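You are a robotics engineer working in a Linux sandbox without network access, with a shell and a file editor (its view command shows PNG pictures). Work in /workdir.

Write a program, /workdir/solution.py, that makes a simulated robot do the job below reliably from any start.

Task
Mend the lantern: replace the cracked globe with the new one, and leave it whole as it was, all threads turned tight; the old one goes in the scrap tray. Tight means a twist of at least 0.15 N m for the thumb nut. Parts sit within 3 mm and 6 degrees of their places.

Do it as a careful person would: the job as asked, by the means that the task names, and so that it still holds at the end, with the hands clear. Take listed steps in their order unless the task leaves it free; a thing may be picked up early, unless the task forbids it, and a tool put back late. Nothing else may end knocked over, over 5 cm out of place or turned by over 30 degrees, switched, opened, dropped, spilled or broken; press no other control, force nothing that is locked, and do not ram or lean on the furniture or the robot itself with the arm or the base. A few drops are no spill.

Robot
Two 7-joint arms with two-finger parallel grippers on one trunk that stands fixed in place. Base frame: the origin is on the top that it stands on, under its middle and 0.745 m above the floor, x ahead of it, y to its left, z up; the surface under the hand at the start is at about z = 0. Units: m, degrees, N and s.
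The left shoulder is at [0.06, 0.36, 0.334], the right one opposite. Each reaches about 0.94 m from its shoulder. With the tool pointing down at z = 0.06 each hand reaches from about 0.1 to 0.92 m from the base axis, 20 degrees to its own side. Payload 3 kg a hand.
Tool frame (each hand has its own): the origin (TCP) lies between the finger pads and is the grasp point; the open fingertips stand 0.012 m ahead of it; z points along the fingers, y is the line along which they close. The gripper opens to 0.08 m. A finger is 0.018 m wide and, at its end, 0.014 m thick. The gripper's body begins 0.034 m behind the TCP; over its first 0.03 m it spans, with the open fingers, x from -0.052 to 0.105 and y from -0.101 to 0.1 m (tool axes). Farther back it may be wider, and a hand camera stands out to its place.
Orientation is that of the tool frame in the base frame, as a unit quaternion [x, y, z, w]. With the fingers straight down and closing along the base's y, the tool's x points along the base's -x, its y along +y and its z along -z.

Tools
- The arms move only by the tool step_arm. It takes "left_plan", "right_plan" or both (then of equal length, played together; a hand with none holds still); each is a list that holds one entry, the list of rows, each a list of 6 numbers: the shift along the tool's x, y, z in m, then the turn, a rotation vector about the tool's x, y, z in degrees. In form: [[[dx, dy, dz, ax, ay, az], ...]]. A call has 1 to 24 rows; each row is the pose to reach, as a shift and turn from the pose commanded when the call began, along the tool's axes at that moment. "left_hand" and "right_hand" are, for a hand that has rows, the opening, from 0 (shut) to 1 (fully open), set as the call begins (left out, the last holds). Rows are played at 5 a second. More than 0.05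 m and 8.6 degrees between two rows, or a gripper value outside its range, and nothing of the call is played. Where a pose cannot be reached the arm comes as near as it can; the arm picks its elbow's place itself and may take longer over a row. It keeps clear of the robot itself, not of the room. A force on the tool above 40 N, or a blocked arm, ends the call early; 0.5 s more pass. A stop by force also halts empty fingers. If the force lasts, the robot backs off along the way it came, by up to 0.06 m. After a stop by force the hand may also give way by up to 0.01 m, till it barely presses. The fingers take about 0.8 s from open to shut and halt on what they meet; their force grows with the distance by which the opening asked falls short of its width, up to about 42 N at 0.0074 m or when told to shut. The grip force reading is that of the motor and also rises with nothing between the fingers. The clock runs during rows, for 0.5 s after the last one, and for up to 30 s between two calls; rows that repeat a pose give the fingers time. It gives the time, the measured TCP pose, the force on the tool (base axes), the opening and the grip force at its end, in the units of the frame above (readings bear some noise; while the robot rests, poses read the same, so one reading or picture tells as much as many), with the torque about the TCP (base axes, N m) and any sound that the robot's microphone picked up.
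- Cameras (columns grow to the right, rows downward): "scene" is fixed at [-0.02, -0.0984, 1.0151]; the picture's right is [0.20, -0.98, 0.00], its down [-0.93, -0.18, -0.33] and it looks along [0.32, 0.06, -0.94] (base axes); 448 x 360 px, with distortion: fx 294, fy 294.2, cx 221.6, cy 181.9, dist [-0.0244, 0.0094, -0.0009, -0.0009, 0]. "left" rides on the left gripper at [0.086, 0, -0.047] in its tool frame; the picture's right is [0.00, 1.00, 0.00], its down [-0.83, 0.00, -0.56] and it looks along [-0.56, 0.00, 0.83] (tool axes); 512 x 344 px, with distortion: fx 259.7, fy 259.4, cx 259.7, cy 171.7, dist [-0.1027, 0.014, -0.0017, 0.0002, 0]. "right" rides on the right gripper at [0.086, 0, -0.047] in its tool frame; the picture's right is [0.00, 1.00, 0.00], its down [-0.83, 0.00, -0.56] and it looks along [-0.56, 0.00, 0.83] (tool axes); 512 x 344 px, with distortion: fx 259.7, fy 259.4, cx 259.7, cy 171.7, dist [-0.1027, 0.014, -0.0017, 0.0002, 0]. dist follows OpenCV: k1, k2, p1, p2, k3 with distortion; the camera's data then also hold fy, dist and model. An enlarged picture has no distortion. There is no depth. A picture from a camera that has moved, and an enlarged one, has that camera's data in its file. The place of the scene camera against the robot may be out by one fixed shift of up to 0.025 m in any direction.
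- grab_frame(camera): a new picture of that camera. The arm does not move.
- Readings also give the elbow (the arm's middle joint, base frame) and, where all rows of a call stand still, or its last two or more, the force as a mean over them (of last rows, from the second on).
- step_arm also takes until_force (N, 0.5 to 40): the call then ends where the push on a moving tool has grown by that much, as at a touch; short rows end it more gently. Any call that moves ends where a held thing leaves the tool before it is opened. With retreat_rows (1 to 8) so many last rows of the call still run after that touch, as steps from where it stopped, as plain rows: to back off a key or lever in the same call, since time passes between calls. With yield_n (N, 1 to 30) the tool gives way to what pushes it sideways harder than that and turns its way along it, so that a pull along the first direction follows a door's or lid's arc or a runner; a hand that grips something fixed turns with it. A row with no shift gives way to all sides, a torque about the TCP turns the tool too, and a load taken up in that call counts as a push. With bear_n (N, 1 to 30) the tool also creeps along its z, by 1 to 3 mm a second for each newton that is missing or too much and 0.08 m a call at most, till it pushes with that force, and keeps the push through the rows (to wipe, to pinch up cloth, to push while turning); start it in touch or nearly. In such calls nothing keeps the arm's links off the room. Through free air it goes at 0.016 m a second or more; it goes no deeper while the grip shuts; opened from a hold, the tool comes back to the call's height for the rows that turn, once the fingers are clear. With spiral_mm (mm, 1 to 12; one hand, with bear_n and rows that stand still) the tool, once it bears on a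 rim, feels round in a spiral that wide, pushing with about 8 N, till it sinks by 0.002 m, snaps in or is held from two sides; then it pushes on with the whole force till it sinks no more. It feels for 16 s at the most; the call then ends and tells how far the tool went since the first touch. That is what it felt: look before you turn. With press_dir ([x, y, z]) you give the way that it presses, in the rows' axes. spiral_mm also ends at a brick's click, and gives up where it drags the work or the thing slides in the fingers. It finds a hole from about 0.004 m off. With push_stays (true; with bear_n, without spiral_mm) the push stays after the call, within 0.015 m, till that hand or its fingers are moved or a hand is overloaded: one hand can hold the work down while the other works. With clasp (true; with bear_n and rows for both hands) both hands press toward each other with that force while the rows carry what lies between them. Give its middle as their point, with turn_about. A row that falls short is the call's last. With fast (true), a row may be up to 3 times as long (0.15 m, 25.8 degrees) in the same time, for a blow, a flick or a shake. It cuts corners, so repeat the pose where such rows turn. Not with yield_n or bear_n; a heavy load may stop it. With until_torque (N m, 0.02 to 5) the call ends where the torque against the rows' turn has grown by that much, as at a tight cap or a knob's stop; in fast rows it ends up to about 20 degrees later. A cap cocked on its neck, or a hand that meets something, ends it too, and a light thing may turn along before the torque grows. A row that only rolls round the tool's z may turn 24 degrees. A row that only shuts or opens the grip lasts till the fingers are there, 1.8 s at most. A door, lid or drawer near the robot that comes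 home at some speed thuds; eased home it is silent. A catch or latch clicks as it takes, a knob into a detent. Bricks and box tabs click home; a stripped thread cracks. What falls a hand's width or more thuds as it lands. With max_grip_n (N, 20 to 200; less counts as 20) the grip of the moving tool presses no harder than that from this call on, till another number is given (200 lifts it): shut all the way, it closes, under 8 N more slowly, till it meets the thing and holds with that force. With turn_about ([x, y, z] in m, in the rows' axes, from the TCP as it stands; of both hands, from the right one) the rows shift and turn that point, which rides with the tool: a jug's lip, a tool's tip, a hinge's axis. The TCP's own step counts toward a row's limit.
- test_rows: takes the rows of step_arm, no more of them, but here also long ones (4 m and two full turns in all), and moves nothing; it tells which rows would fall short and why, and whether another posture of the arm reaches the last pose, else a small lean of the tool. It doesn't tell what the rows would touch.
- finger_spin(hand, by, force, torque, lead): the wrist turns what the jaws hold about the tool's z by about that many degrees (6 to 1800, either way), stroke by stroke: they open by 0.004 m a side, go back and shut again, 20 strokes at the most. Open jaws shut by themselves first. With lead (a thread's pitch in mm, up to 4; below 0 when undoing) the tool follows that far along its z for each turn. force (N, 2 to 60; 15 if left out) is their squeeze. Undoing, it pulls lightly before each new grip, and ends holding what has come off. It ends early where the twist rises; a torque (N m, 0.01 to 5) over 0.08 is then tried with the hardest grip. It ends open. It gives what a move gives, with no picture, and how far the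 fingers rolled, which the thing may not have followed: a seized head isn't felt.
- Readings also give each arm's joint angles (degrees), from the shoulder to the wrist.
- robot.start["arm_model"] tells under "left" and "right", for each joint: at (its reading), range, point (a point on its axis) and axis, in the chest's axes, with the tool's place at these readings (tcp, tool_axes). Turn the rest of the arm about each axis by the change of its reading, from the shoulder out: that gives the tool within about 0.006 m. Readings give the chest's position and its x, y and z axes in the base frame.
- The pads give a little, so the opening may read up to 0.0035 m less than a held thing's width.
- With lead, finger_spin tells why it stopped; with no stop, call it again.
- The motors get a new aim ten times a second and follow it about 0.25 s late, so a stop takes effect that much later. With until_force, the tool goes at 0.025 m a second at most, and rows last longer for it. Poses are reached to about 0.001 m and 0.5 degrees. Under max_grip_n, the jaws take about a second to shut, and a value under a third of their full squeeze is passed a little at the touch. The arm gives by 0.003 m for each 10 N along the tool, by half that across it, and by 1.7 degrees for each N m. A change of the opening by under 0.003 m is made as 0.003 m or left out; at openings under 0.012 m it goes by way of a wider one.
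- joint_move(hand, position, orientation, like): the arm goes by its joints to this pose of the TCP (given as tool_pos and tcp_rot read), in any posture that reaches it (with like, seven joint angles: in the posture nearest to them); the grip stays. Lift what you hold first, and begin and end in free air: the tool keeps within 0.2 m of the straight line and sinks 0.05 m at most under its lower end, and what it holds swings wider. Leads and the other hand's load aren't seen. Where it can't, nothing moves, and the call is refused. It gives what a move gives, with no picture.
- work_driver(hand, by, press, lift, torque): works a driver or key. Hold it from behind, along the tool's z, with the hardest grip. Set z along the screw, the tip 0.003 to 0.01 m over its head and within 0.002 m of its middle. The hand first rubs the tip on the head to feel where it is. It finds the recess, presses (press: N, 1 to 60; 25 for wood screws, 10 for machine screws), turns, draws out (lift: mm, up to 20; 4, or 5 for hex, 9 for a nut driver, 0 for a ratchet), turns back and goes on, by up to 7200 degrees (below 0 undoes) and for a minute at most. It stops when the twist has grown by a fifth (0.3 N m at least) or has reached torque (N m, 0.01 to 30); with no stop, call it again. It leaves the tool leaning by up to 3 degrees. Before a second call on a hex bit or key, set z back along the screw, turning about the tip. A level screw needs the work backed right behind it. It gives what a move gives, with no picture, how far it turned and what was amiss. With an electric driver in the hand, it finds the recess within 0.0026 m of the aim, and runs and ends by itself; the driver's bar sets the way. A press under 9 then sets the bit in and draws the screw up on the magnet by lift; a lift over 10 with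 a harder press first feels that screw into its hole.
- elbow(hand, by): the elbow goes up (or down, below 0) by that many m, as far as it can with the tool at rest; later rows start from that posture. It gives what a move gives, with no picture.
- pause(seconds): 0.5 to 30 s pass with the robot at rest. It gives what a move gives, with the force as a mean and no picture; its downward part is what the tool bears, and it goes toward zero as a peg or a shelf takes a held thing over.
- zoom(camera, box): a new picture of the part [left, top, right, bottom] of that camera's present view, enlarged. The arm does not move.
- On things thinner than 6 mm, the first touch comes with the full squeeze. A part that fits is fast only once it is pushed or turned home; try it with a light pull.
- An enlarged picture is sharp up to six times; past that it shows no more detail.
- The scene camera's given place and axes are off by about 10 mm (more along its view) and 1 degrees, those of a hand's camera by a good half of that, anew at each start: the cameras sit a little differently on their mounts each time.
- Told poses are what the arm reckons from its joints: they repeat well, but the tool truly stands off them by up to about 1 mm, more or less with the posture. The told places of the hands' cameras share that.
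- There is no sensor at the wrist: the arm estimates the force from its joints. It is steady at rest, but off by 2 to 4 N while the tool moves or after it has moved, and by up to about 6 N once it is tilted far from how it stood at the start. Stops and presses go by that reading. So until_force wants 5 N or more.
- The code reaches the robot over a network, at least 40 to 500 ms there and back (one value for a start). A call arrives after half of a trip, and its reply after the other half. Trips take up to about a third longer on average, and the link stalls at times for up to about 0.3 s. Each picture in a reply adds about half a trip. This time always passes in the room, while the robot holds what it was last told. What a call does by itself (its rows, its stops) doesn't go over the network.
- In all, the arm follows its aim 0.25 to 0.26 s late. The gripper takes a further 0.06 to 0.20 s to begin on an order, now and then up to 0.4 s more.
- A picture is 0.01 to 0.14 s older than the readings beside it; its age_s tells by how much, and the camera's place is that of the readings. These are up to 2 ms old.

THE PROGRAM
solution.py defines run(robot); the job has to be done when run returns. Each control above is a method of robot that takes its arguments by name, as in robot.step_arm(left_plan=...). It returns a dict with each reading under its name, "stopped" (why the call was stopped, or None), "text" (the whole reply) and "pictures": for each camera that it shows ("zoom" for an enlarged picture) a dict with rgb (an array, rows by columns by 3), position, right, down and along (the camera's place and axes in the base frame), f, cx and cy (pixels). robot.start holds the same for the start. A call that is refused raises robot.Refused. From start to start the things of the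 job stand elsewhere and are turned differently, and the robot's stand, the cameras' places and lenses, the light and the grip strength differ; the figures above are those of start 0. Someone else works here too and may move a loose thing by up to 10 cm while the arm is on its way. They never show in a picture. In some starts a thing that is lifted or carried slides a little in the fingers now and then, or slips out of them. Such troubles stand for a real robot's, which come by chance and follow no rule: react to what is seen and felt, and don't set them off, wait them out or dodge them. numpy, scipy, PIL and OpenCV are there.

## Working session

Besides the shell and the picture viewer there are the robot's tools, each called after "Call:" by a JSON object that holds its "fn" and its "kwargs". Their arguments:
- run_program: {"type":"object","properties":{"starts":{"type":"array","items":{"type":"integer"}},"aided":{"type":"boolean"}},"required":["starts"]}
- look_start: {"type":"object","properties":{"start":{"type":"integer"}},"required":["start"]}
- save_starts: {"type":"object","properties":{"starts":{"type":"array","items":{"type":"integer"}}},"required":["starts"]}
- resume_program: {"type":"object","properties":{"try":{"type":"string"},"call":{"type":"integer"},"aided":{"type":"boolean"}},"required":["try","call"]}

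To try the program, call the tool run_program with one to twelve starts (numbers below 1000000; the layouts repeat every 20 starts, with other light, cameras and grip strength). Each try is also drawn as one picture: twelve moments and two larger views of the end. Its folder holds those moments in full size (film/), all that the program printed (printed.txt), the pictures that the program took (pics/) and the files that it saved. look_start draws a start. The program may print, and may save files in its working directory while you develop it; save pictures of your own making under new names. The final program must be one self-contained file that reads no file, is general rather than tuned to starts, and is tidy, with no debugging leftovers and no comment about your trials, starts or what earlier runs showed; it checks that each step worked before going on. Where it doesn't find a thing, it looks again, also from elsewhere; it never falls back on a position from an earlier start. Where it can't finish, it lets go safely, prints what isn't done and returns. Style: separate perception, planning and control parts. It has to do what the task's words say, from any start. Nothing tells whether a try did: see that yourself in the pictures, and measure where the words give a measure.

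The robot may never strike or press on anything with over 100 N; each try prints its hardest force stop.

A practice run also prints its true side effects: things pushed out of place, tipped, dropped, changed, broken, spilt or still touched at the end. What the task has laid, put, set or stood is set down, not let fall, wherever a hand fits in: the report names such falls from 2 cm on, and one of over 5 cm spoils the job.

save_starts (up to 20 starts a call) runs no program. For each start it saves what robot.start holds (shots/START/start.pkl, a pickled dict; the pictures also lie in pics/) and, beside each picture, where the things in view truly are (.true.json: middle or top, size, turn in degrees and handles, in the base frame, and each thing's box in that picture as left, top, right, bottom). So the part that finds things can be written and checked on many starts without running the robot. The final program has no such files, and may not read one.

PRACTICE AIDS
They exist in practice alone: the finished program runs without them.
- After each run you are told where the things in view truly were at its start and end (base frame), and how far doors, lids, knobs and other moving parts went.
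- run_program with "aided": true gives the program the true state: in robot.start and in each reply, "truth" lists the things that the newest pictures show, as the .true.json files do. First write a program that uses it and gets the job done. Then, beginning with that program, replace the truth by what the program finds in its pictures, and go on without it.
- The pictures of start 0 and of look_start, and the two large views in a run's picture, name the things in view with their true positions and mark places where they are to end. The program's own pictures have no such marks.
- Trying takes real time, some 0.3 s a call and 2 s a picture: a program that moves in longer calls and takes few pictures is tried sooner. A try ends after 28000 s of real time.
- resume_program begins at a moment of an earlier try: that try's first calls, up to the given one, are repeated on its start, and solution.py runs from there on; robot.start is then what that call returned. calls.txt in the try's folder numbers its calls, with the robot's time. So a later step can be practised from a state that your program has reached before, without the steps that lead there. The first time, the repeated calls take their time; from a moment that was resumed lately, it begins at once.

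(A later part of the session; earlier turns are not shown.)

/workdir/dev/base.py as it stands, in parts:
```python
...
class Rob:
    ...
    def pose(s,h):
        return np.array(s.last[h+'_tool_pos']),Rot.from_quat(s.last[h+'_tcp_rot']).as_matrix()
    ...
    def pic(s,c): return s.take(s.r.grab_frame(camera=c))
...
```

Call:
{"fn": "run_program", "kwargs": {"starts": [9,1,0,4], "aided": true}}

```text
start 9: the program ran to its end; ended at 35 s after 24 calls; force stops 0; side effects: none; picture: runs/006_start9/film.png
truly, at the start (base frame, m): lantern base middle [0.373, -0.001, 0.071], turned -92.0 degrees; new globe middle [0.255, 0.252, 0.042], turned -175.0 degrees; lantern hood middle [0.373, -0.001, 0.143], turned -92.0 degrees; thumb nut middle [0.375, 0.047, 0.139], turned -92.0 degrees; thumb nut middle [0.371, -0.049, 0.139], turned -92.0 degrees; cracked globe middle [0.373, -0.001, 0.09], turned -92.0 degrees; scrap tray top [0.301, -0.254, 0.004], turned -95.0 degrees; leaflet middle [0.575, 0.03, 0.133], turned -90.0 degrees
truly, at the end (base frame, m): lantern base middle [0.373, -0.001, 0.071], turned -92.0 degrees; new globe middle [0.255, 0.252, 0.042], turned -175.0 degrees; lantern hood middle [0.373, -0.001, 0.143], turned -92.0 degrees; thumb nut middle [0.375, 0.047, 0.139], turned -92.0 degrees; thumb nut middle [0.371, -0.049, 0.139], turned -92.0 degrees; cracked globe middle [0.373, -0.001, 0.09], turned -92.0 degrees; scrap tray top [0.301, -0.254, 0.004], turned -95.0 degrees; leaflet middle [0.575, 0.03, 0.133], turned -90.0 degrees; parts tray middle [0.296, 0.298, 0.008], turned -83.0 degrees; scrap tray middle [0.301, -0.254, 0.015], turned -95.0 degrees
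[11.2] move r z 0.3208 err [-0.4  0.3  0.8] rot [-0.1 -0.1 -0.1] F [-0.8, -0.5, 0.1] T [0.18, -0.05, -0.12] gap 0.08 gf 0.0 
[31.9, -5.5, 18.5, 126.4, 2.1, 58.8, -24.7]
[13.3] move r z 0.2002 err [-0.2 -0.1  0.2] rot [-0.1 -0.1 -0.1] F [0.3, -0.6, 0.8] T [0.29, 0.13, 0.09] gap 0.08 gf 0.0 
[30.8, -0.5, 18.1, 141.0, 0.4, 39.5, -25.4]
[16.1] move r z 0.2001 err [-0.2  0.1  0.1] rot [-0.2 -0.  -0.1] F [-1.1, -0.1, 0.8] T [0.16, -0.22, -0.05] gap 0.08 gf 0.0 
[30.9, -0.5, 18.1, 140.9, 0.3, 39.6, -70.2]
[20.1] move r z 0.1999 err [ 0.2 -0.3 -0.1] rot [ 0.  -0.1  0.1] F [0.1, 0.0, 1.2] T [0.07, 0.07, -0.16] gap 0.08 gf 0.1 
[30.0, -0.5, 18.9, 141.0, 0.1, 39.4, 20.0]
[22.0] move r z 0.2506 err [-0.2 -0.1  0.6] rot [ 0.  -0.1  0.1] F [-0.2, 0.1, -0.3] T [0.11, 0.03, 0.14] gap 0.08 gf 0.0 
[28.9, 3.3, 17.9, 127.5, -1.4, 49.3, 18.9]
az 48.915923831421935 y0 73.91592383142194 yn 88.0
[24.8] move r z 0.2006 err [-0.3 -0.2  0.6] rot [ 0.1  0.1 -0.3] F [-0.7, -0.7, -0.2] T [0.36, -0.11, 0.1] gap 0.04 gf 0.1 
[26.8] move r z 0.1496 err [0.  0.2 0.1] rot [ 0.1  0.1 -0.1] F [-0.7, 0.5, 0.8] T [0.14, 0.06, -0.05] gap 0.04 gf 0.1 
[28.9] move r z 0.1496 err [0.2 0.  0.1] rot [0.1 0.1 0.1] F [-0.9, -0.3, -0.1] T [0.12, 0.09, -0.01] gap 0.04 gf 0.0 
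[33.6, 11.9, 18.3, 134.5, -6.8, 34.4, -2.8]
[32.1] move r z 0.1498 err [-0.2  0.   0.3] rot [0.1 0.2 0.2] F [-0.3, -0.3, 0.3] T [0.17, 0.06, -0.03] gap 0.04 gf 0.1 
[26.2, 12.5, 25.5, 134.5, -9.8, 34.6, -56.5]
[33.7] grip r z 0.1499 err [-0.1  0.2  0.4] rot [0.1 0.2 0.2] F [0.7, 0.5, 0.1] T [0.2, 0.08, -0.07] gap 0.0238 gf 44.0 
[35.3] grip r z 0.1497 err [-0.1  0.2  0.2] rot [0.1 0.2 0.2] F [0.0, -0.4, 0.1] T [0.18, 0.08, -0.01] gap 0.0398 gf 0.1

start 1: the program ran to its end; ended at 28 s after 24 calls; force stops 0; side effects: none; picture: runs/006_start1/film.png
truly, at the start (base frame, m): lantern base middle [0.145, 0.04, 0.071], turned -111.0 degrees; new globe middle [0.342, 0.221, 0.042], turned -135.0 degrees; lantern hood middle [0.145, 0.04, 0.143], turned -111.0 degrees; thumb nut middle [0.162, 0.085, 0.139], turned -111.0 degrees; thumb nut middle [0.127, -0.005, 0.139], turned -111.0 degrees; cracked globe middle [0.145, 0.04, 0.09], turned -111.0 degrees; scrap tray top [0.246, -0.189, 0.004], turned -63.0 degrees; leaflet middle [0.573, 0.054, 0.133], turned -89.0 degrees; blue pyjama shorts middle [0.846, -0.001, 0.034], its own corners (two of the hem, then the upper outer ends) [[0.892, -0.011, 0.001], [0.883, 0.118, 0.001], [0.779, 0.117, 0.006], [0.753, -0.031, 0.002]], the middle of its top edge [0.826, 0.075, 0.001], 18% lying open; parts tray middle [0.307, 0.268, 0.008], turned -86.0 degrees
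truly, at the end (base frame, m): lantern base middle [0.145, 0.04, 0.071], turned -111.0 degrees; new globe middle [0.342, 0.221, 0.042], turned -135.0 degrees; lantern hood middle [0.145, 0.04, 0.143], turned -111.0 degrees; thumb nut middle [0.162, 0.085, 0.139], turned -111.0 degrees; thumb nut middle [0.127, -0.005, 0.139], turned -111.0 degrees; cracked globe middle [0.145, 0.04, 0.09], turned -111.0 degrees; scrap tray top [0.246, -0.189, 0.004], turned -63.0 degrees; parts tray middle [0.307, 0.268, 0.008], turned -86.0 degrees; scrap tray middle [0.246, -0.189, 0.015], turned -63.0 degrees; leaflet middle [0.573, 0.054, 0.133], turned -89.0 degrees
[9.6] move r z 0.3200 err [-0.6 -0.2  0. ] rot [ 0.   0.  -0.1] F [1.1, -0.9, 2.3] T [0.1, 0.09, -0.05] gap 0.08 gf 0.0 
[51.3, -18.9, 27.5, 138.5, 10.0, 58.8, -30.8]
[11.2] move r z 0.2002 err [-0.2 -0.4  0.2] rot [ 0.   0.  -0.1] F [-0.5, -0.4, 1.0] T [0.09, 0.07, -0.1] gap 0.08 gf 0.1 
[50.4, -12.6, 28.7, 153.1, 9.7, 38.4, -32.1]
[13.5] move r z 0.2004 err [-0.3  0.   0.4] rot [ 0.   0.1 -0.1] F [-1.0, -0.4, 1.9] T [0.03, 0.05, -0.09] gap 0.08 gf 0.1 
[55.8, -12.0, 23.1, 153.2, 7.5, 38.2, -75.5]
[17.0] move r z 0.1997 err [-0.3 -0.1 -0.3] rot [ 0.2 -0.   0. ] F [0.4, -0.7, 2.7] T [0.12, 0.11, -0.15] gap 0.08 gf 0.0 
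[44.4, -13.3, 35.1, 153.1, 12.1, 38.5, 11.2]
[18.5] move r z 0.2503 err [-0.6 -0.1  0.3] rot [ 0.1  0.1 -0.2] F [-0.1, 0.4, 1.1] T [0.06, 0.03, -0.13] gap 0.08 gf 0.0 
[41.2, -9.2, 34.2, 140.4, 6.9, 47.4, 12.3]
az 78.00310069207643 y0 103.00310069207643 yn 69.0
[19.6] move r z 0.1999 err [-0.9 -0.  -0.1] rot [ 0.1  0.1 -0.1] F [0.5, -0.3, 3.1] T [0.05, 0.15, -0.04] gap 0.04 gf 0.0 
[21.4] move r z 0.1499 err [-0.7 -0.   0.4] rot [0.1 0.1 0.1] F [-0.4, -1.8, 2.9] T [0.31, 0.01, -0.07] gap 0.04 gf 0.0 
[23.4] move r z 0.1498 err [-0.7 -0.1  0.3] rot [ 0.1  0.1 -0.2] F [1.3, -0.7, 1.2] T [0.15, 0.11, -0.12] gap 0.04 gf 0.1 
[43.2, 4.1, 33.4, 145.8, -4.4, 31.0, 39.2]
[26.1] move r z 0.1495 err [-0.6 -0.   0. ] rot [0.1 0.1 0. ] F [0.5, -1.4, 1.9] T [0.23, 0.04, -0.06] gap 0.04 gf 0.1 
[39.7, 4.3, 36.9, 145.7, -5.2, 31.0, -16.2]
[27.2] grip r z 0.1495 err [-0.7 -0.   0. ] rot [0.1 0.1 0. ] F [0.2, -1.1, 2.2] T [0.24, 0.04, -0.07] gap 0.0242 gf 31.6 
[28.3] grip r z 0.1495 err [-0.7 -0.   0. ] rot [0.1 0.1 0. ] F [0.4, -1.3, 2.0] T [0.24, 0.03, -0.06] gap 0.04 gf 0.1

start 0: the program ran to its end; ended at 34 s after 24 calls; force stops 0; side effects: none; picture: runs/006_start0/film.png
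truly, at the start (base frame, m): lantern base middle [0.147, -0.097, 0.071], turned -145.0 degrees; new globe middle [0.246, 0.237, 0.042], turned 124.0 degrees; lantern hood middle [0.147, -0.097, 0.143], turned -145.0 degrees; thumb nut middle [0.187, -0.069, 0.139], turned -145.0 degrees; thumb nut middle [0.108, -0.124, 0.139], turned -145.0 degrees; scrap tray top [0.305, -0.3, 0.004], turned -107.0 degrees; leaflet middle [0.579, -0.187, 0.133], turned -80.0 degrees; small tier middle [0.33, -0.57, 0.013], turned -93.0 degrees; blue pyjama shorts middle [0.846, -0.101, 0.034], its own corners (two of the hem, then the upper outer ends) [[0.892, -0.111, 0.001], [0.883, 0.018, 0.001], [0.779, 0.017, 0.006], [0.753, -0.131, 0.002]], the middle of its top edge [0.826, -0.025, 0.001], 18% lying open; scrap tray middle [0.305, -0.3, 0.015], turned -107.0 degrees
truly, at the end (base frame, m): lantern base middle [0.147, -0.097, 0.071], turned -145.0 degrees; new globe middle [0.246, 0.237, 0.042], turned 124.0 degrees; lantern hood middle [0.147, -0.097, 0.143], turned -145.0 degrees; thumb nut middle [0.187, -0.069, 0.139], turned -145.0 degrees; thumb nut middle [0.108, -0.124, 0.139], turned -145.0 degrees; cracked globe middle [0.147, -0.097, 0.09], turned -145.0 degrees; scrap tray top [0.305, -0.3, 0.004], turned -107.0 degrees; scrap tray middle [0.305, -0.3, 0.015], turned -107.0 degrees; parts tray middle [0.316, 0.195, 0.008], turned -95.0 degrees; leaflet middle [0.579, -0.187, 0.133], turned -80.0 degrees; small tier middle [0.33, -0.57, 0.013], turned -93.0 degrees
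[11.2] move l z 0.3201 err [-0.4  0.1  0.1] rot [-0.1  0.1 -0.3] F [-0.6, 3.0, 0.9] T [-0.23, 0.02, 0.18] gap 0.08 gf 0.0 
[49.9, -8.2, 30.4, 128.6, 4.7, 58.6, -26.4]
[13.2] move l z 0.2001 err [-0.1 -0.1  0.1] rot [-0.1 -0.1 -0.3] F [-1.0, 0.5, 1.5] T [0.04, -0.24, 0.26] gap 0.08 gf 0.1 
[48.7, -2.4, 30.7, 143.0, 1.7, 39.1, -26.0]
[15.9] move l z 0.2002 err [-0.2 -0.2  0.2] rot [-0.3  0.   0.1] F [0.2, 0.5, 2.3] T [0.01, 0.19, 0.14] gap 0.08 gf 0.0 
[47.2, -2.4, 32.2, 142.9, 1.7, 39.2, 18.8]
[19.8] move l z 0.1997 err [ 0.1 -0.3 -0.3] rot [-0.1 -0.  -0.1] F [-1.3, 1.4, 1.3] T [-0.15, -0.16, 0.1] gap 0.08 gf 0.1 
[49.2, -2.3, 30.1, 142.9, 1.8, 39.0, -71.2]
[21.7] move l z 0.2501 err [-0.5  0.   0.1] rot [-0.   0.1 -0.1] F [-1.1, 1.1, 1.2] T [0.05, 0.04, 0.11] gap 0.08 gf 0.0 
[52.2, -4.5, 33.6, 136.1, 3.3, 47.7, -65.7]
az -79.22146339732629 y0 -104.22146339732629 yn -145.0
[23.4] move l z 0.1992 err [-0.3  1.  -0.8] rot [-0.1 -0.3 -0.2] F [-0.4, 2.1, 0.2] T [-0.23, -0.03, 0.18] gap 0.04 gf 0.0 
[25.3] move l z 0.1495 err [0.2 0.2 0. ] rot [-0.1 -0.1 -0.2] F [0.8, 1.4, 2.1] T [-0.02, 0.12, 0.24] gap 0.04 gf 0.1 
[27.5] move l z 0.1495 err [0.2 0.1 0. ] rot [-0.1 -0.1 -0.1] F [-1.0, 0.9, 0.9] T [0.0, -0.06, 0.29] gap 0.04 gf 0.0 
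[44.7, 2.6, 28.6, 147.5, -2.3, 30.1, -97.7]
[30.6] move l z 0.1493 err [ 0.2  0.3 -0.2] rot [-0.1 -0.1 -0. ] F [-0.9, 0.0, -0.1] T [0.09, -0.01, 0.28] gap 0.04 gf 0.1 
[46.2, 2.5, 27.1, 147.6, -2.4, 30.0, -41.7]
[32.3] grip l z 0.1493 err [ 0.3  0.3 -0.2] rot [-0.2 -0.1 -0. ] F [-0.7, 0.0, 0.3] T [0.05, 0.06, 0.27] gap 0.0241 gf 41.9 
[33.8] grip l z 0.1492 err [ 0.3  0.3 -0.3] rot [-0.1 -0.1 -0. ] F [-1.0, 0.0, -0.1] T [0.09, -0.03, 0.27] gap 0.04 gf 0.0

start 4: the program ran to its end; ended at 34 s after 24 calls; force stops 0; side effects: lantern hood is still touched; picture: runs/006_start4/film.png
truly, at the start (base frame, m): lantern base middle [0.206, -0.2, 0.071], turned -55.0 degrees; new globe middle [0.258, 0.1, 0.042], turned 72.0 degrees; lantern hood middle [0.206, -0.2, 0.143], turned -55.0 degrees; thumb nut middle [0.179, -0.161, 0.139], turned -55.0 degrees; thumb nut middle [0.233, -0.24, 0.139], turned -55.0 degrees; cracked globe middle [0.206, -0.2, 0.09], turned -55.0 degrees; scrap tray top [0.291, -0.405, 0.004], turned -105.0 degrees; leaflet middle [0.537, -0.245, 0.133], turned -83.0 degrees; small tier middle [0.33, -0.67, 0.013], turned -93.0 degrees; folded red shorts middle [0.846, 0.157, 0.024], turned 91.0 degrees; blue pyjama shorts middle [0.846, -0.201, 0.034], its own corners (two of the hem, then the upper outer ends) [[0.892, -0.211, 0.001], [0.883, -0.082, 0.001], [0.779, -0.083, 0.006], [0.753, -0.231, 0.002]], the middle of its top edge [0.826, -0.125, 0.001], 18% lying open; scrap tray middle [0.291, -0.405, 0.015], turned -105.0 degrees; folded grey shorts middle [0.853, 0.171, 0.008], turned 89.0 degrees
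truly, at the end (base frame, m): lantern base middle [0.207, -0.206, 0.074], turned -62.0 degrees; new globe middle [0.258, 0.1, 0.042], turned 72.0 degrees; lantern hood middle [0.203, -0.21, 0.146], turned -62.0 degrees; thumb nut middle [0.18, -0.167, 0.143], turned -62.0 degrees; thumb nut middle [0.225, -0.252, 0.142], turned -62.0 degrees; cracked globe middle [0.205, -0.207, 0.093], turned -62.0 degrees; scrap tray top [0.291, -0.405, 0.004], turned -105.0 degrees; scrap tray middle [0.291, -0.405, 0.015], turned -105.0 degrees; leaflet middle [0.537, -0.245, 0.133], turned -83.0 degrees; parts tray middle [0.243, 0.104, 0.008], turned -99.0 degrees; small tier middle [0.33, -0.67, 0.013], turned -93.0 degrees
[10.8] move l z 0.3324 err [13.1 32.  12.4] rot [ 1.9  2.4 -7.1] F [1.4, -0.6, -1.8] T [-0.19, -0.01, 0.08] gap 0.0799 gf 0.1 {'left hand out of reach, approached as far as the arm can': 'row 11 (row 11: the arm would meet the other arm; short by 0.037 m and 8.0 degrees)'}
[49.0, 9.3, 27.3, 107.1, -3.6, 67.5, -15.7]
[12.7] move l z 0.2148 err [ 4.6 37.6 14.8] rot [ 1.8  2.3 -7.3] F [1.0, 0.0, -0.7] T [-0.25, -0.07, -0.08] gap 0.0799 gf 0.2 
[47.6, 10.3, 26.6, 124.6, -5.0, 49.1, -15.8]
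[14.9] move l z 0.2143 err [ 4.2 37.6 14.3] rot [-0.   3.1 -1.9] F [0.2, -1.0, -2.3] T [-0.01, -0.01, 0.1] gap 0.0799 gf 0.0 {'left hand out of reach, approached as far as the arm can': 'row 6 (row 6: the arm would meet the other arm; short by 0.0 m and 6.0 degrees)'}
[50.7, 10.1, 23.5, 124.6, -4.0, 49.1, 23.1]
[18.6] move l z 0.2144 err [ 4.2 37.9 14.4] rot [ 3.1  0.  -1.9] F [0.5, 0.7, -1.0] T [-0.29, 0.08, -0.01] gap 0.0799 gf 0.1 
[45.6, 10.5, 28.6, 124.6, -5.4, 49.2, -65.9]
[19.9] move l z 0.2501 err [20.3 45.1  0.1] rot [ 3.1  0.1 -2. ] F [1.2, -0.6, -0.5] T [-0.05, -0.08, -0.09] gap 0.0799 gf 0.0 {'left hand out of reach, approached as far as the arm can': 'row 2 (row 2: the arm would meet the other arm; short by 0.022 m and 0.0 degrees)'}
[48.1, 10.4, 30.6, 119.1, -5.0, 55.0, -62.0]
az -75.38745630783671 y0 -100.38745630783671 yn -55.0
[23.4] move l z 0.1980 err [18.7 49.1 -2. ] rot [-0.1  3.  -1.9] F [-0.3, -1.5, -1.8] T [-0.21, -0.11, 0.09] gap 0.04 gf 0.0 
[25.3] move l z 0.1556 err [17.5 50.8  6.1] rot [ 0.8  3.1 -1.5] F [0.2, 4.4, 18.1] T [-0.31, 0.73, 0.05] gap 0.0398 gf 0.0 
[27.4] move l z 0.1560 err [17.7 46.8  6.5] rot [ 2.2  1.6 -2.5] F [1.7, -8.4, 15.4] T [-0.16, 0.53, 0.39] gap 0.04 gf 0.4 
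[48.9, 22.3, 22.3, 118.0, -9.5, 43.6, -3.8]
[30.3] move l z 0.1598 err [17.  49.2 10.3] rot [ 0.4  2.8 -1. ] F [-1.5, 7.2, 26.3] T [-0.64, 0.81, -0.47] gap 0.0393 gf 0.1 
[56.6, 20.5, 14.2, 118.8, -4.0, 43.1, 47.0]
[31.8] grip l z 0.1469 err [17.3 51.4 -2.6] rot [-1.5  2.7 -1.8] F [-0.3, -0.1, -2.1] T [-0.13, -0.21, 0.08] gap 0.0 gf 29.7 
[33.5] grip l z 0.1531 err [20.6 51.4  3.6] rot [-0.8  2.5 -1.8] F [5.0, 5.7, 10.4] T [-0.47, 0.19, -0.01] gap 0.0391 gf 0.1
```

```bash
cd /workdir; ls -la --time-style=full-iso runs/006*/printed.txt runs/006*/*.pkl
```

```text
-rw-r--r-- 1 agent agent 6875677 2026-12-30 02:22:26.488163964 +0000 runs/006_start0/cal.pkl
-rw-r--r-- 1 agent agent    1709 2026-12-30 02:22:26.484775346 +0000 runs/006_start0/printed.txt
-rw-r--r-- 1 agent agent 6874715 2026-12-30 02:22:22.228775143 +0000 runs/006_start1/cal.pkl
-rw-r--r-- 1 agent agent    1706 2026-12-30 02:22:22.204775142 +0000 runs/006_start1/printed.txt
-rw-r--r-- 1 agent agent 6876703 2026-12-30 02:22:55.247509209 +0000 runs/006_start4/cal.pkl
-rw-r--r-- 1 agent agent    2188 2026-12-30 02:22:55.243018192 +0000 runs/006_start4/printed.txt
-rw-r--r-- 1 agent agent 6873996 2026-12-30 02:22:27.312676673 +0000 runs/006_start9/cal.pkl
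-rw-r--r-- 1 agent agent    1702 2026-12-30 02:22:27.309214768 +0000 runs/006_start9/printed.txt
```

```bash
cd /workdir
python3 - <<'E'
import pickle,cv2,numpy as np
rows=[]
for s in (9,1,0):
    d=pickle.load(open(f'runs/006_start{s}/cal.pkl','rb'))['out']
    ims=[cv2.resize(o['pic']['rgb'][:,:,::-1],(400,269),interpolation=cv2.INTER_AREA) for o in d]
    rows+= [np.hstack(ims[:5]),np.hstack(ims[5:10])]
    for h in('left','right'):
        st=pickle.load(open(f'runs/006_start{s}/cal.pkl','rb'))['start']
        p=st['pictures'][h]; print(s,h,p['position']-st[h+'_tool_pos'],p['along'],p['f'],p['cx'],p['cy'],p['dist'],p['rgb'].shape)
cv2.imwrite('my/a.png',np.vstack(rows))
E
```

```text
9 left [-0.0869  0.0007  0.0486] [ 5.632e-01  4.000e-04 -8.263e-01] 259.7 259.7 171.7 [-0.1027  0.014  -0.0017  0.0002  0.    ] (344, 512, 3)
9 right [-0.0855  0.0014  0.047 ] [ 0.5629  0.002  -0.8265] 259.7 259.7 171.7 [-0.1027  0.014  -0.0017  0.0002  0.    ] (344, 512, 3)
1 left [-0.0855 -0.0012  0.0481] [ 0.5641  0.0014 -0.8257] 259.7 259.7 171.7 [-0.1027  0.014  -0.0017  0.0002  0.    ] (344, 512, 3)
1 right [-0.0874 -0.0003  0.0473] [ 5.625e-01  8.000e-04 -8.268e-01] 259.7 259.7 171.7 [-0.1027  0.014  -0.0017  0.0002  0.    ] (344, 512, 3)
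0 left [-0.0859  0.0011  0.0485] [ 0.5621  0.     -0.827 ] 259.7 259.7 171.7 [-0.1027  0.014  -0.0017  0.0002  0.    ] (344, 512, 3)
0 right [-0.0847  0.0004  0.0472] [ 5.622e-01  3.000e-04 -8.270e-01] 259.7 259.7 171.7 [-0.1027  0.014  -0.0017  0.0002  0.    ] (344, 512, 3)
```

View /workdir/my/a.png

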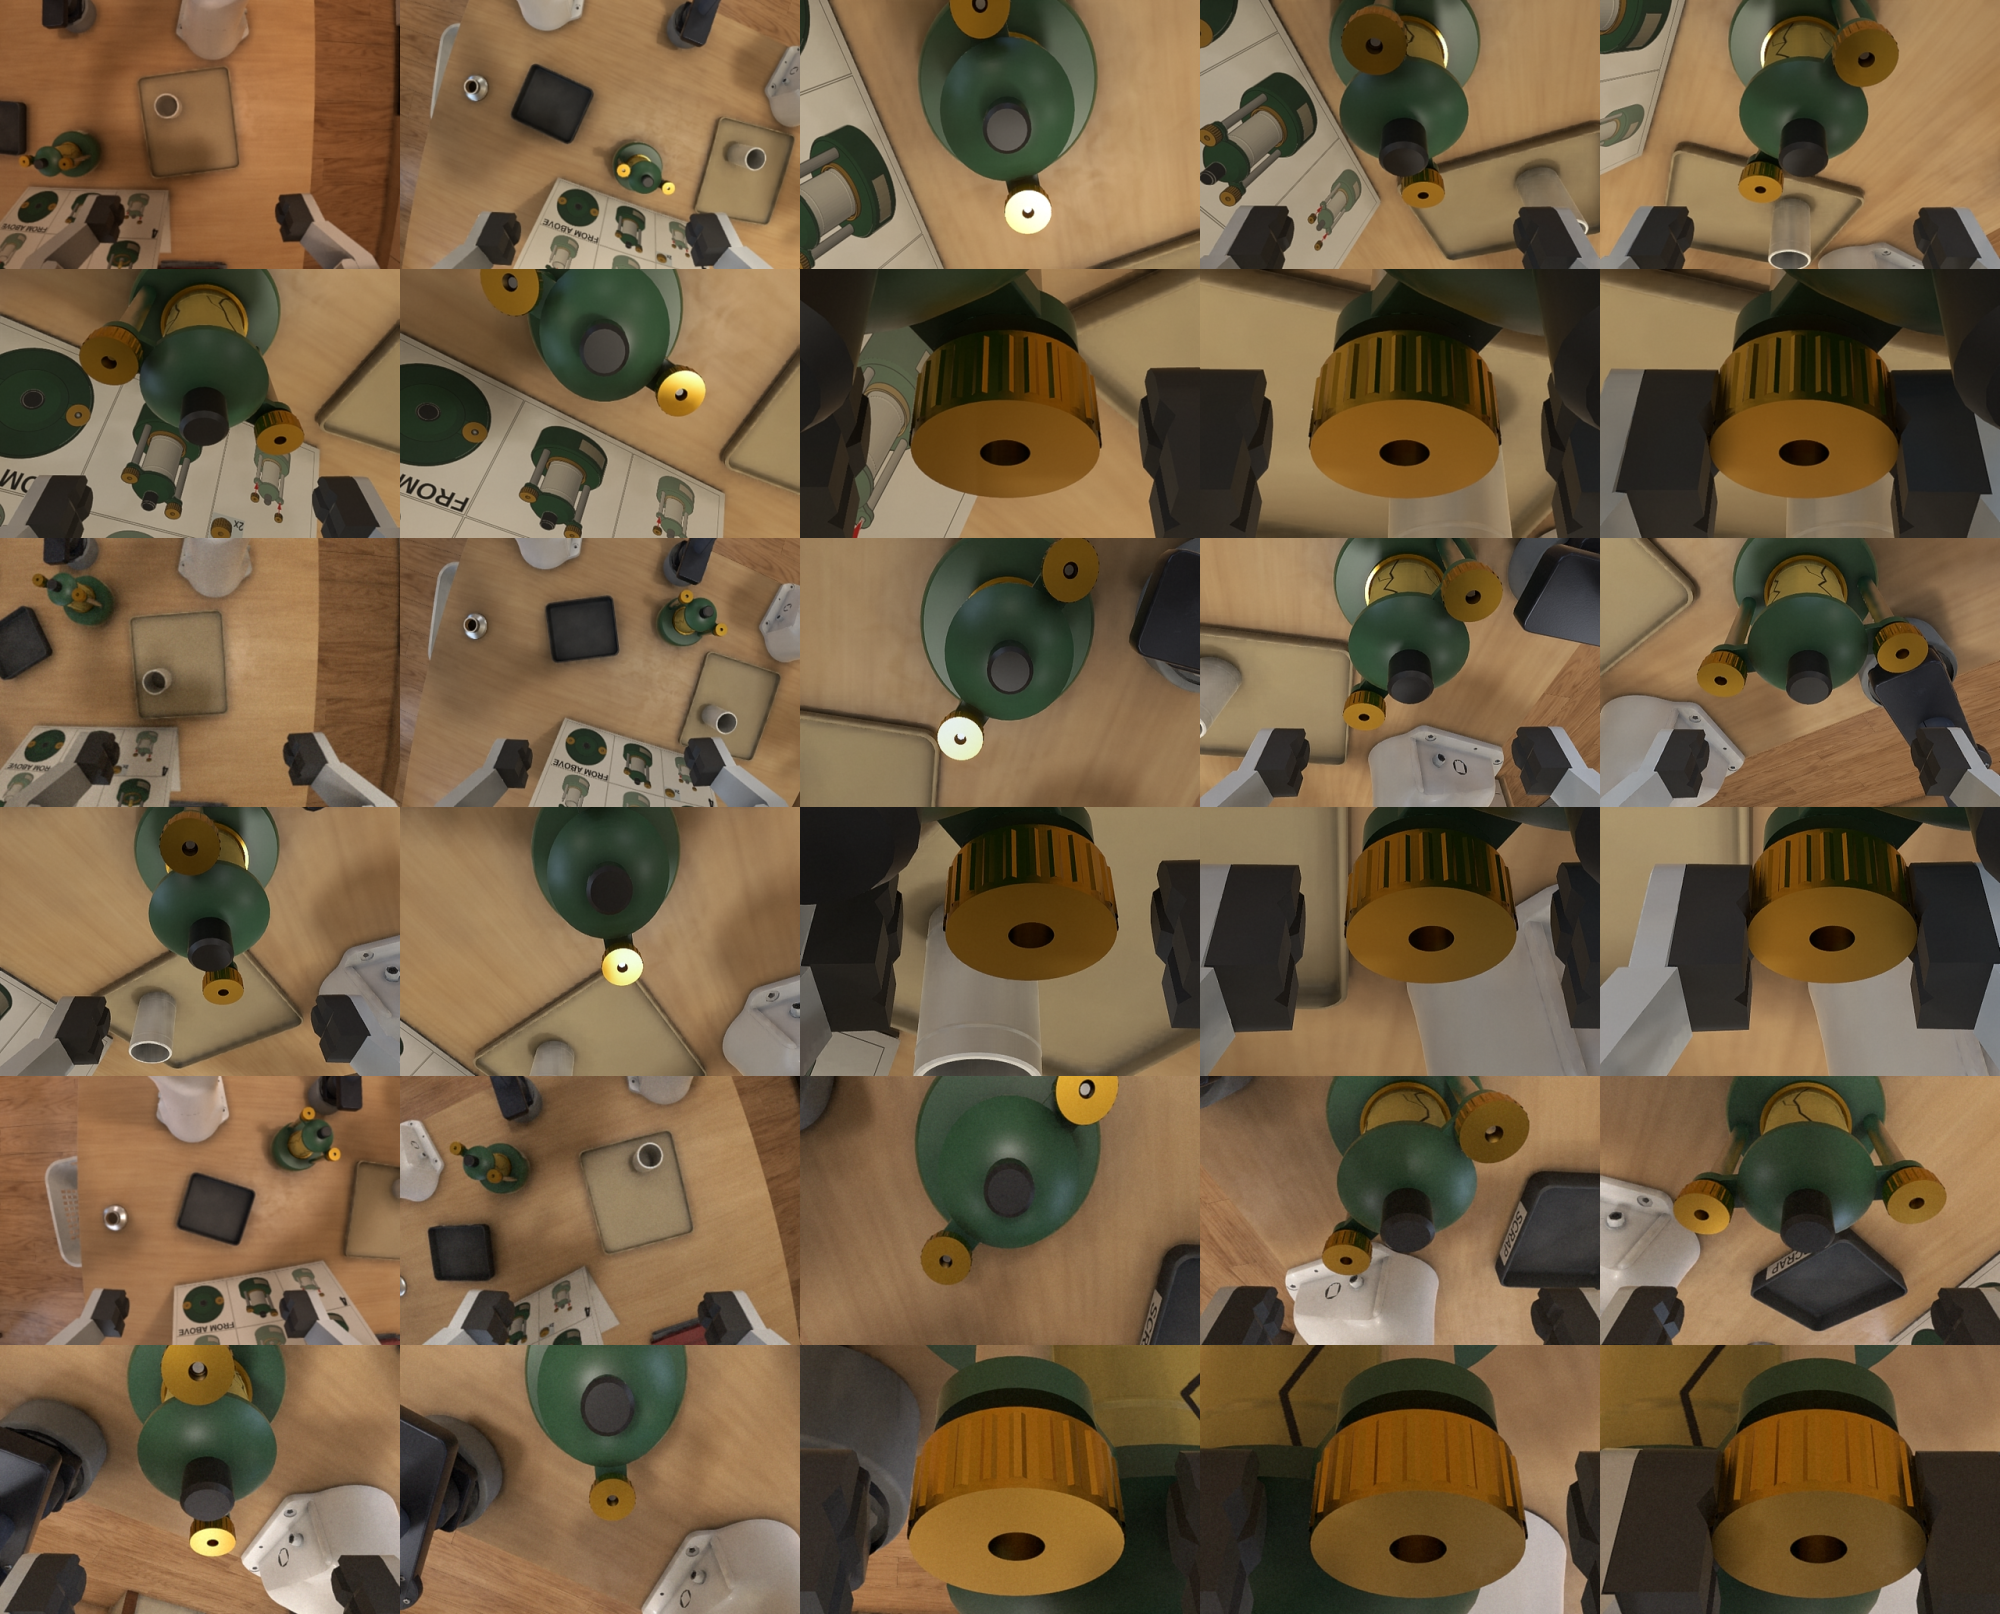

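```bash
cd /workdir; cat > dev/vis0.py <<'E'
import numpy as np, cv2, math
from scipy.optimize import least_squares
from scipy.spatial.transform import Rotation as Rot
from scipy import ndimage
np.set_printoptions(precision=4,suppress=True,linewidth=200)
class View:
    def __init__(s,pic,mount=None):
        s.img=np.ascontiguousarray(pic['rgb']).astype(np.float32)
        s.C0=np.array(pic['position'],float)
        U,_,Vt=np.linalg.svd(np.c_[pic['right'],pic['down'],pic['along']]); s.A0=U@Vt
        s.f=pic['f']; s.fy=pic.get('fy',s.f); s.cx=pic['cx']; s.cy=pic['cy']
        s.dist=np.array(pic.get('dist',np.zeros(5)),float)
        s.set_mount(np.zeros(6) if mount is None else mount)
        s.h,s.w=s.img.shape[:2]
    def set_mount(s,m):
        s.C=s.C0+s.A0@m[:3]; s.A=s.A0@Rot.from_rotvec(m[3:6]).as_matrix()
    def project(s,X):
        d=(np.asarray(X)-s.C)@s.A
        z=np.maximum(d[...,2],1e-3); x=np.clip(d[...,0]/z,-1.7,1.7); y=np.clip(d[...,1]/z,-1.7,1.7)
        k1,k2,p1,p2,k3=s.dist; r2=x*x+y*y; g=1+r2*(k1+r2*(k2+r2*k3))
        return np.stack([s.cx+s.f*(x*g+2*p1*x*y+p2*(r2+2*x*x)),s.cy+s.fy*(y*g+p1*(r2+2*y*y)+2*p2*x*y)],-1)
    def rays(s,uv):
        uv=np.asarray(uv,float); K=np.array([[s.f,0,s.cx],[0,s.fy,s.cy],[0,0,1]])
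        n=cv2.undistortPointsIter(uv.reshape(-1,1,2),K,s.dist,None,None,(3,20,1e-9)).reshape(uv.shape)
        return np.concatenate([n,np.ones(n.shape[:-1]+(1,))],-1)@s.A.T
    def on_plane(s,uv,z):
        r=s.rays(uv); return s.C+r*((z-s.C[2])/r[...,2])[...,None]
    def inside(s,uv,m=2):
        return (uv[...,0]>m)&(uv[...,0]<s.w-1-m)&(uv[...,1]>m)&(uv[...,1]<s.h-1-m)
    def sample(s,uv,img=None):
        return cv2.remap(s.img if img is None else img,uv[...,0].astype(np.float32),uv[...,1].astype(np.float32),cv2.INTER_LINEAR,borderMode=cv2.BORDER_REPLICATE)
    def top(s,xy,z,half,res):
        n=int(round(half/res)); g=np.arange(-n,n+1)*res
        X=np.stack(np.broadcast_arrays(xy[0]+g[None,:],xy[1]+g[:,None],z),-1)
        uv=s.project(X); return s.sample(uv),s.inside(uv),X
def ring(c,r,n=96):
    a=np.arange(n)*2*np.pi/n
    return np.asarray(c)+r*np.c_[np.cos(a),np.sin(a),0*a]
def gradients(img,ok,sig=1.0):
    L=cv2.GaussianBlur(np.log(img+12),(0,0),sig)
    gx=cv2.Sobel(L,cv2.CV_32F,1,0)/8; gy=cv2.Sobel(L,cv2.CV_32F,0,1)/8
    ok=cv2.erode(ok.astype(np.uint8),np.ones((5,5),np.uint8))
    a=(gx*gx-gy*gy).sum(-1); b=(2*gx*gy).sum(-1); m=(gx*gx+gy*gy).sum(-1)
    w=ok/(m+0.025**2*3)
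    return a*w,b*w
def ring_score(G,r):
    n=int(r+3); y,x=np.mgrid[-n:n+1,-n:n+1].astype(np.float32); d=np.hypot(x,y)+1e-6
    k=np.exp(-0.5*((d-r)/0.7)**2); k/=k.sum()
    return cv2.filter2D(G[0],-1,k*(x*x-y*y)/d**2,borderType=0)+cv2.filter2D(G[1],-1,k*2*x*y/d**2,borderType=0)
def edge_points(v,c,r,span,n=96):
    P=v.project(ring(c,r,n)); t=np.roll(P,-1,0)-np.roll(P,1,0); N=np.c_[t[:,1],-t[:,0]]; N/=np.linalg.norm(N,axis=1)[:,None]
    s=np.arange(-span-1,span+1.01,0.25)
    uv=P[:,None]+N[:,None]*s[None,:,None]
    pr=v.sample(uv,cv2.GaussianBlur(v.img,(0,0),0.7))
    g=np.linalg.norm(ndimage.gaussian_filter1d(pr,2.0,axis=1,order=1,mode='nearest'),axis=-1)*4
    g=g[:,4:-4]; s=s[4:-4]
    k=g.argmax(1); i=np.arange(n); kk=np.clip(k,1,len(s)-2)
    a,b,d=g[i,kk-1],g[i,kk],g[i,kk+1]
    off=s[kk]+0.25*0.5*(a-d)/np.minimum(a-2*b+d,-1e-6)
    ok=(k==kk)&(b>2.0)&v.inside(P,span+1)
    return (P+N*off[:,None])[ok],b[ok]
def ring_resid(v,pts,c,r):
    X=v.on_plane(pts,c[2]); d=X[:,:2]-c[:2]; e=d/np.linalg.norm(d,axis=1)[:,None]
    Q=np.c_[c[:2]+e*r,X[:,2]]; T=np.c_[-e[:,1],e[:,0],0*e[:,0]]*1e-4
    q=v.project(Q); t=v.project(Q+T)-q; t/=np.linalg.norm(t,axis=1)[:,None]
    return (pts-q)[:,0]*t[:,1]-(pts-q)[:,1]*t[:,0]
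E
cat > dev/t1.py <<'E'
exec(open('dev/vis0.py').read())
import pickle
tiles=[]
for s in (9,1,0):
    D=pickle.load(open(f'runs/006_start{s}/cal.pkl','rb'))['out']
    obs=[]
    nuts=[np.array(o['centre'][:2]+[0.146]) for o in D[2]['truth'] if o['name']=='thumb nut']
    for o in D[2:]:
        v=View(o['pic']); R=Rot.from_quat(o['quat']).as_matrix()
        if s==9: print(o['tag'],R.T@(v.C-o['pos']),R.T@v.A[:,2],v.f)
        for j,n in enumerate(nuts):
            if not v.inside(v.project(n),10): continue
            img,ok,X=v.top(n,0.146,0.035,0.0004)
            G=gradients(img,ok)
            best=max(((ring_score(G,k*0.012/0.0004)+0.7*ring_score(G,k*0.0031/0.0004),k) for k in np.arange(0.88,1.13,0.02)),key=lambda t:t[0].max())
            iy,ix=np.unravel_index(best[0].argmax(),best[0].shape); c=X[iy,ix]; k=best[1]
            c=v.C+(c-v.C)/k
            rr=[0.012,0.0031]
            for span in(4,2.5,1.5):
                E=[edge_points(v,c,r,span,n_)[0] for r,n_ in zip(rr,(120,40))]
                f=lambda p:np.concatenate([ring_resid(v,E[0],p[:3],0.012),ring_resid(v,E[1],p[:3],p[3])])
                p=least_squares(f,np.r_[c,rr[1]],loss='cauchy',f_scale=0.3,x_scale=1e-3).x; c=p[:3]; rr[1]=p[3]
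            e=f(p)
            print(s,o['tag'],j,'score %.2f k %.2f'%(best[0].max(),k),(c-n)*1000,'rh %.2f'%(rr[1]*1000),len(e),'inl %.2f'%np.mean(abs(e)<0.5),'med %.2f'%np.median(abs(e)))
            if best[0].max()>0.5: obs.append((o['tag'],v,j,E,c))
    pickle.dump((obs,nuts),open(f'my/obs{s}.pkl','wb'))
E
python3 dev/t1.py
```

```text
cal [ 0.0842  0.0003 -0.0468] [-0.5638 -0.0008  0.8259] 541.0
9 cal 0 score 1.39 k 1.08 [-1.8302 -3.7887 17.1618] rh 3.07 158 inl 0.96 med 0.10
cal [ 0.0843  0.0001 -0.047 ] [-0.5639 -0.0013  0.8258] 332.0
9 cal 0 score 1.58 k 1.10 [-1.1047 -4.7128 10.4952] rh 3.01 154 inl 0.96 med 0.08
9 cal 1 score 1.42 k 1.10 [-0.8071 -0.4734 10.3932] rh 3.19 146 inl 0.94 med 0.11
cal [ 0.0847 -0.0009 -0.0469] [-0.563  -0.0032  0.8264] 332.0
9 cal 0 score 1.57 k 1.10 [ 2.2263 -3.9836  9.8692] rh 3.03 154 inl 0.96 med 0.10
9 cal 1 score 1.47 k 1.10 [ 2.6376 -0.1133 10.552 ] rh 3.16 150 inl 0.93 med 0.11
cal [ 0.0849  0.0012 -0.0472] [-0.5639  0.0004  0.8259] 332.0
9 cal 0 score 1.59 k 1.10 [-3.8878 -2.3166 10.7485] rh 3.06 151 inl 0.93 med 0.11
9 cal 1 score 1.35 k 1.08 [-3.4466  1.6751 10.1163] rh 3.14 146 inl 0.93 med 0.13
cal [ 0.0847  0.0011 -0.0471] [-0.5639  0.0009  0.8259] 352.7
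9 cal 0 score 1.48 k 1.10 [-2.1873 -1.2431 13.6289] rh 3.12 156 inl 0.96 med 0.10
9 cal 1 score 1.02 k 1.08 [-1.7873  3.083  12.6304] rh 3.17 112 inl 0.96 med 0.08
near [ 0.0843  0.0005 -0.0467] [-0.5645 -0.0002  0.8255] 812.1
9 near 0 score 1.23 k 1.12 [-1.8033 -1.8297  8.1907] rh 3.19 156 inl 0.75 med 0.28
near [ 0.0847 -0.001  -0.047 ] [-0.5637 -0.0015  0.826 ] 813.5
9 near 0 score 1.23 k 1.12 [ 2.1139 -1.9661  8.3141] rh 3.19 158 inl 0.86 med 0.22
held [ 0.0847 -0.001  -0.047 ] [-0.5637 -0.0017  0.826 ] 813.5
9 held 0 score 1.28 k 1.12 [0.0548 2.1908 6.0581] rh 3.36 56 inl 0.88 med 0.10
1 cal 0 score 1.39 k 1.04 [-3.7557 -4.169   7.8962] rh 3.14 159 inl 0.99 med 0.10
1 cal 1 score 1.39 k 1.02 [-2.0275  0.4272  6.7589] rh 3.17 135 inl 0.93 med 0.09
1 cal 0 score 1.54 k 1.00 [-4.2354 -4.6933  1.8518] rh 3.08 154 inl 0.93 med 0.09
1 cal 1 score 1.27 k 1.00 [-2.5792 -0.4768  1.5842] rh 3.16 150 inl 0.88 med 0.12
1 cal 0 score 1.52 k 1.00 [-1.7831 -5.5151  2.1795] rh 3.12 152 inl 0.91 med 0.12
1 cal 1 score 1.59 k 1.00 [-0.2603 -1.2659  1.4338] rh 3.13 158 inl 0.97 med 0.08
1 cal 0 score 1.61 k 1.00 [-5.4521 -2.6736  1.1795] rh 3.08 153 inl 0.97 med 0.10
1 cal 1 score 1.43 k 1.00 [-3.9214  1.2497  1.8601] rh 3.20 154 inl 0.87 med 0.09
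1 cal 0 score 1.38 k 1.02 [-3.9936 -1.2453  4.1083] rh 3.14 160 inl 0.99 med 0.08
1 near 0 score 1.47 k 0.98 [-4.7615  0.7478 -0.5615] rh 3.21 154 inl 0.80 med 0.25
1 near 0 score 1.55 k 0.98 [-4.4878 -2.2644 -0.3216] rh 3.21 156 inl 0.70 med 0.28
1 held 0 score 1.54 k 0.98 [-4.4262 -2.2481 -0.341 ] rh 3.21 160 inl 0.72 med 0.26
0 cal 0 score 1.10 k 1.10 [ 2.0741  9.536  23.4652] rh 3.14 109 inl 1.00 med 0.11
0 cal 1 score 1.32 k 1.12 [ 5.8397 11.9331 23.0372] rh 3.13 149 inl 0.89 med 0.12
0 cal 0 score 0.61 k 1.12 [ 1.9164 11.075  18.0787] rh 3.19 148 inl 0.89 med 0.14
0 cal 1 score 1.39 k 1.12 [ 5.1831 12.9506 17.2327] rh 3.06 150 inl 0.95 med 0.10
0 cal 0 score 1.02 k 1.12 [-7.3931 10.7383 18.063 ] rh 3.12 154 inl 0.95 med 0.10
0 cal 1 score 1.30 k 1.12 [-3.6902 12.8217 17.1974] rh 3.11 159 inl 0.99 med 0.10
0 cal 0 score 0.70 k 1.12 [ 8.9858  4.51   18.253 ] rh 3.17 120 inl 0.88 med 0.13
0 cal 1 score 1.11 k 1.12 [12.9706  7.2228 18.4495] rh 2.97 160 inl 1.00 med 0.08
0 cal 1 score 1.33 k 1.12 [10.5217  5.5245 20.0634] rh 3.12 149 inl 0.87 med 0.12
0 near 0 score 0.57 k 0.94 [ 2.4081  1.6706 -3.1461] rh 3.10 74 inl 0.49 med 0.57
0 near 0 score 0.58 k 0.98 [ 4.1451  5.487  -0.8971] rh 2.89 80 inl 0.53 med 0.43
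0 held 0 score 0.57 k 0.98 [ 3.9068  5.0901 -1.3495] rh 3.57 89 inl 0.49 med 0.51<string>:65: RuntimeWarning: invalid value encountered in divide
```

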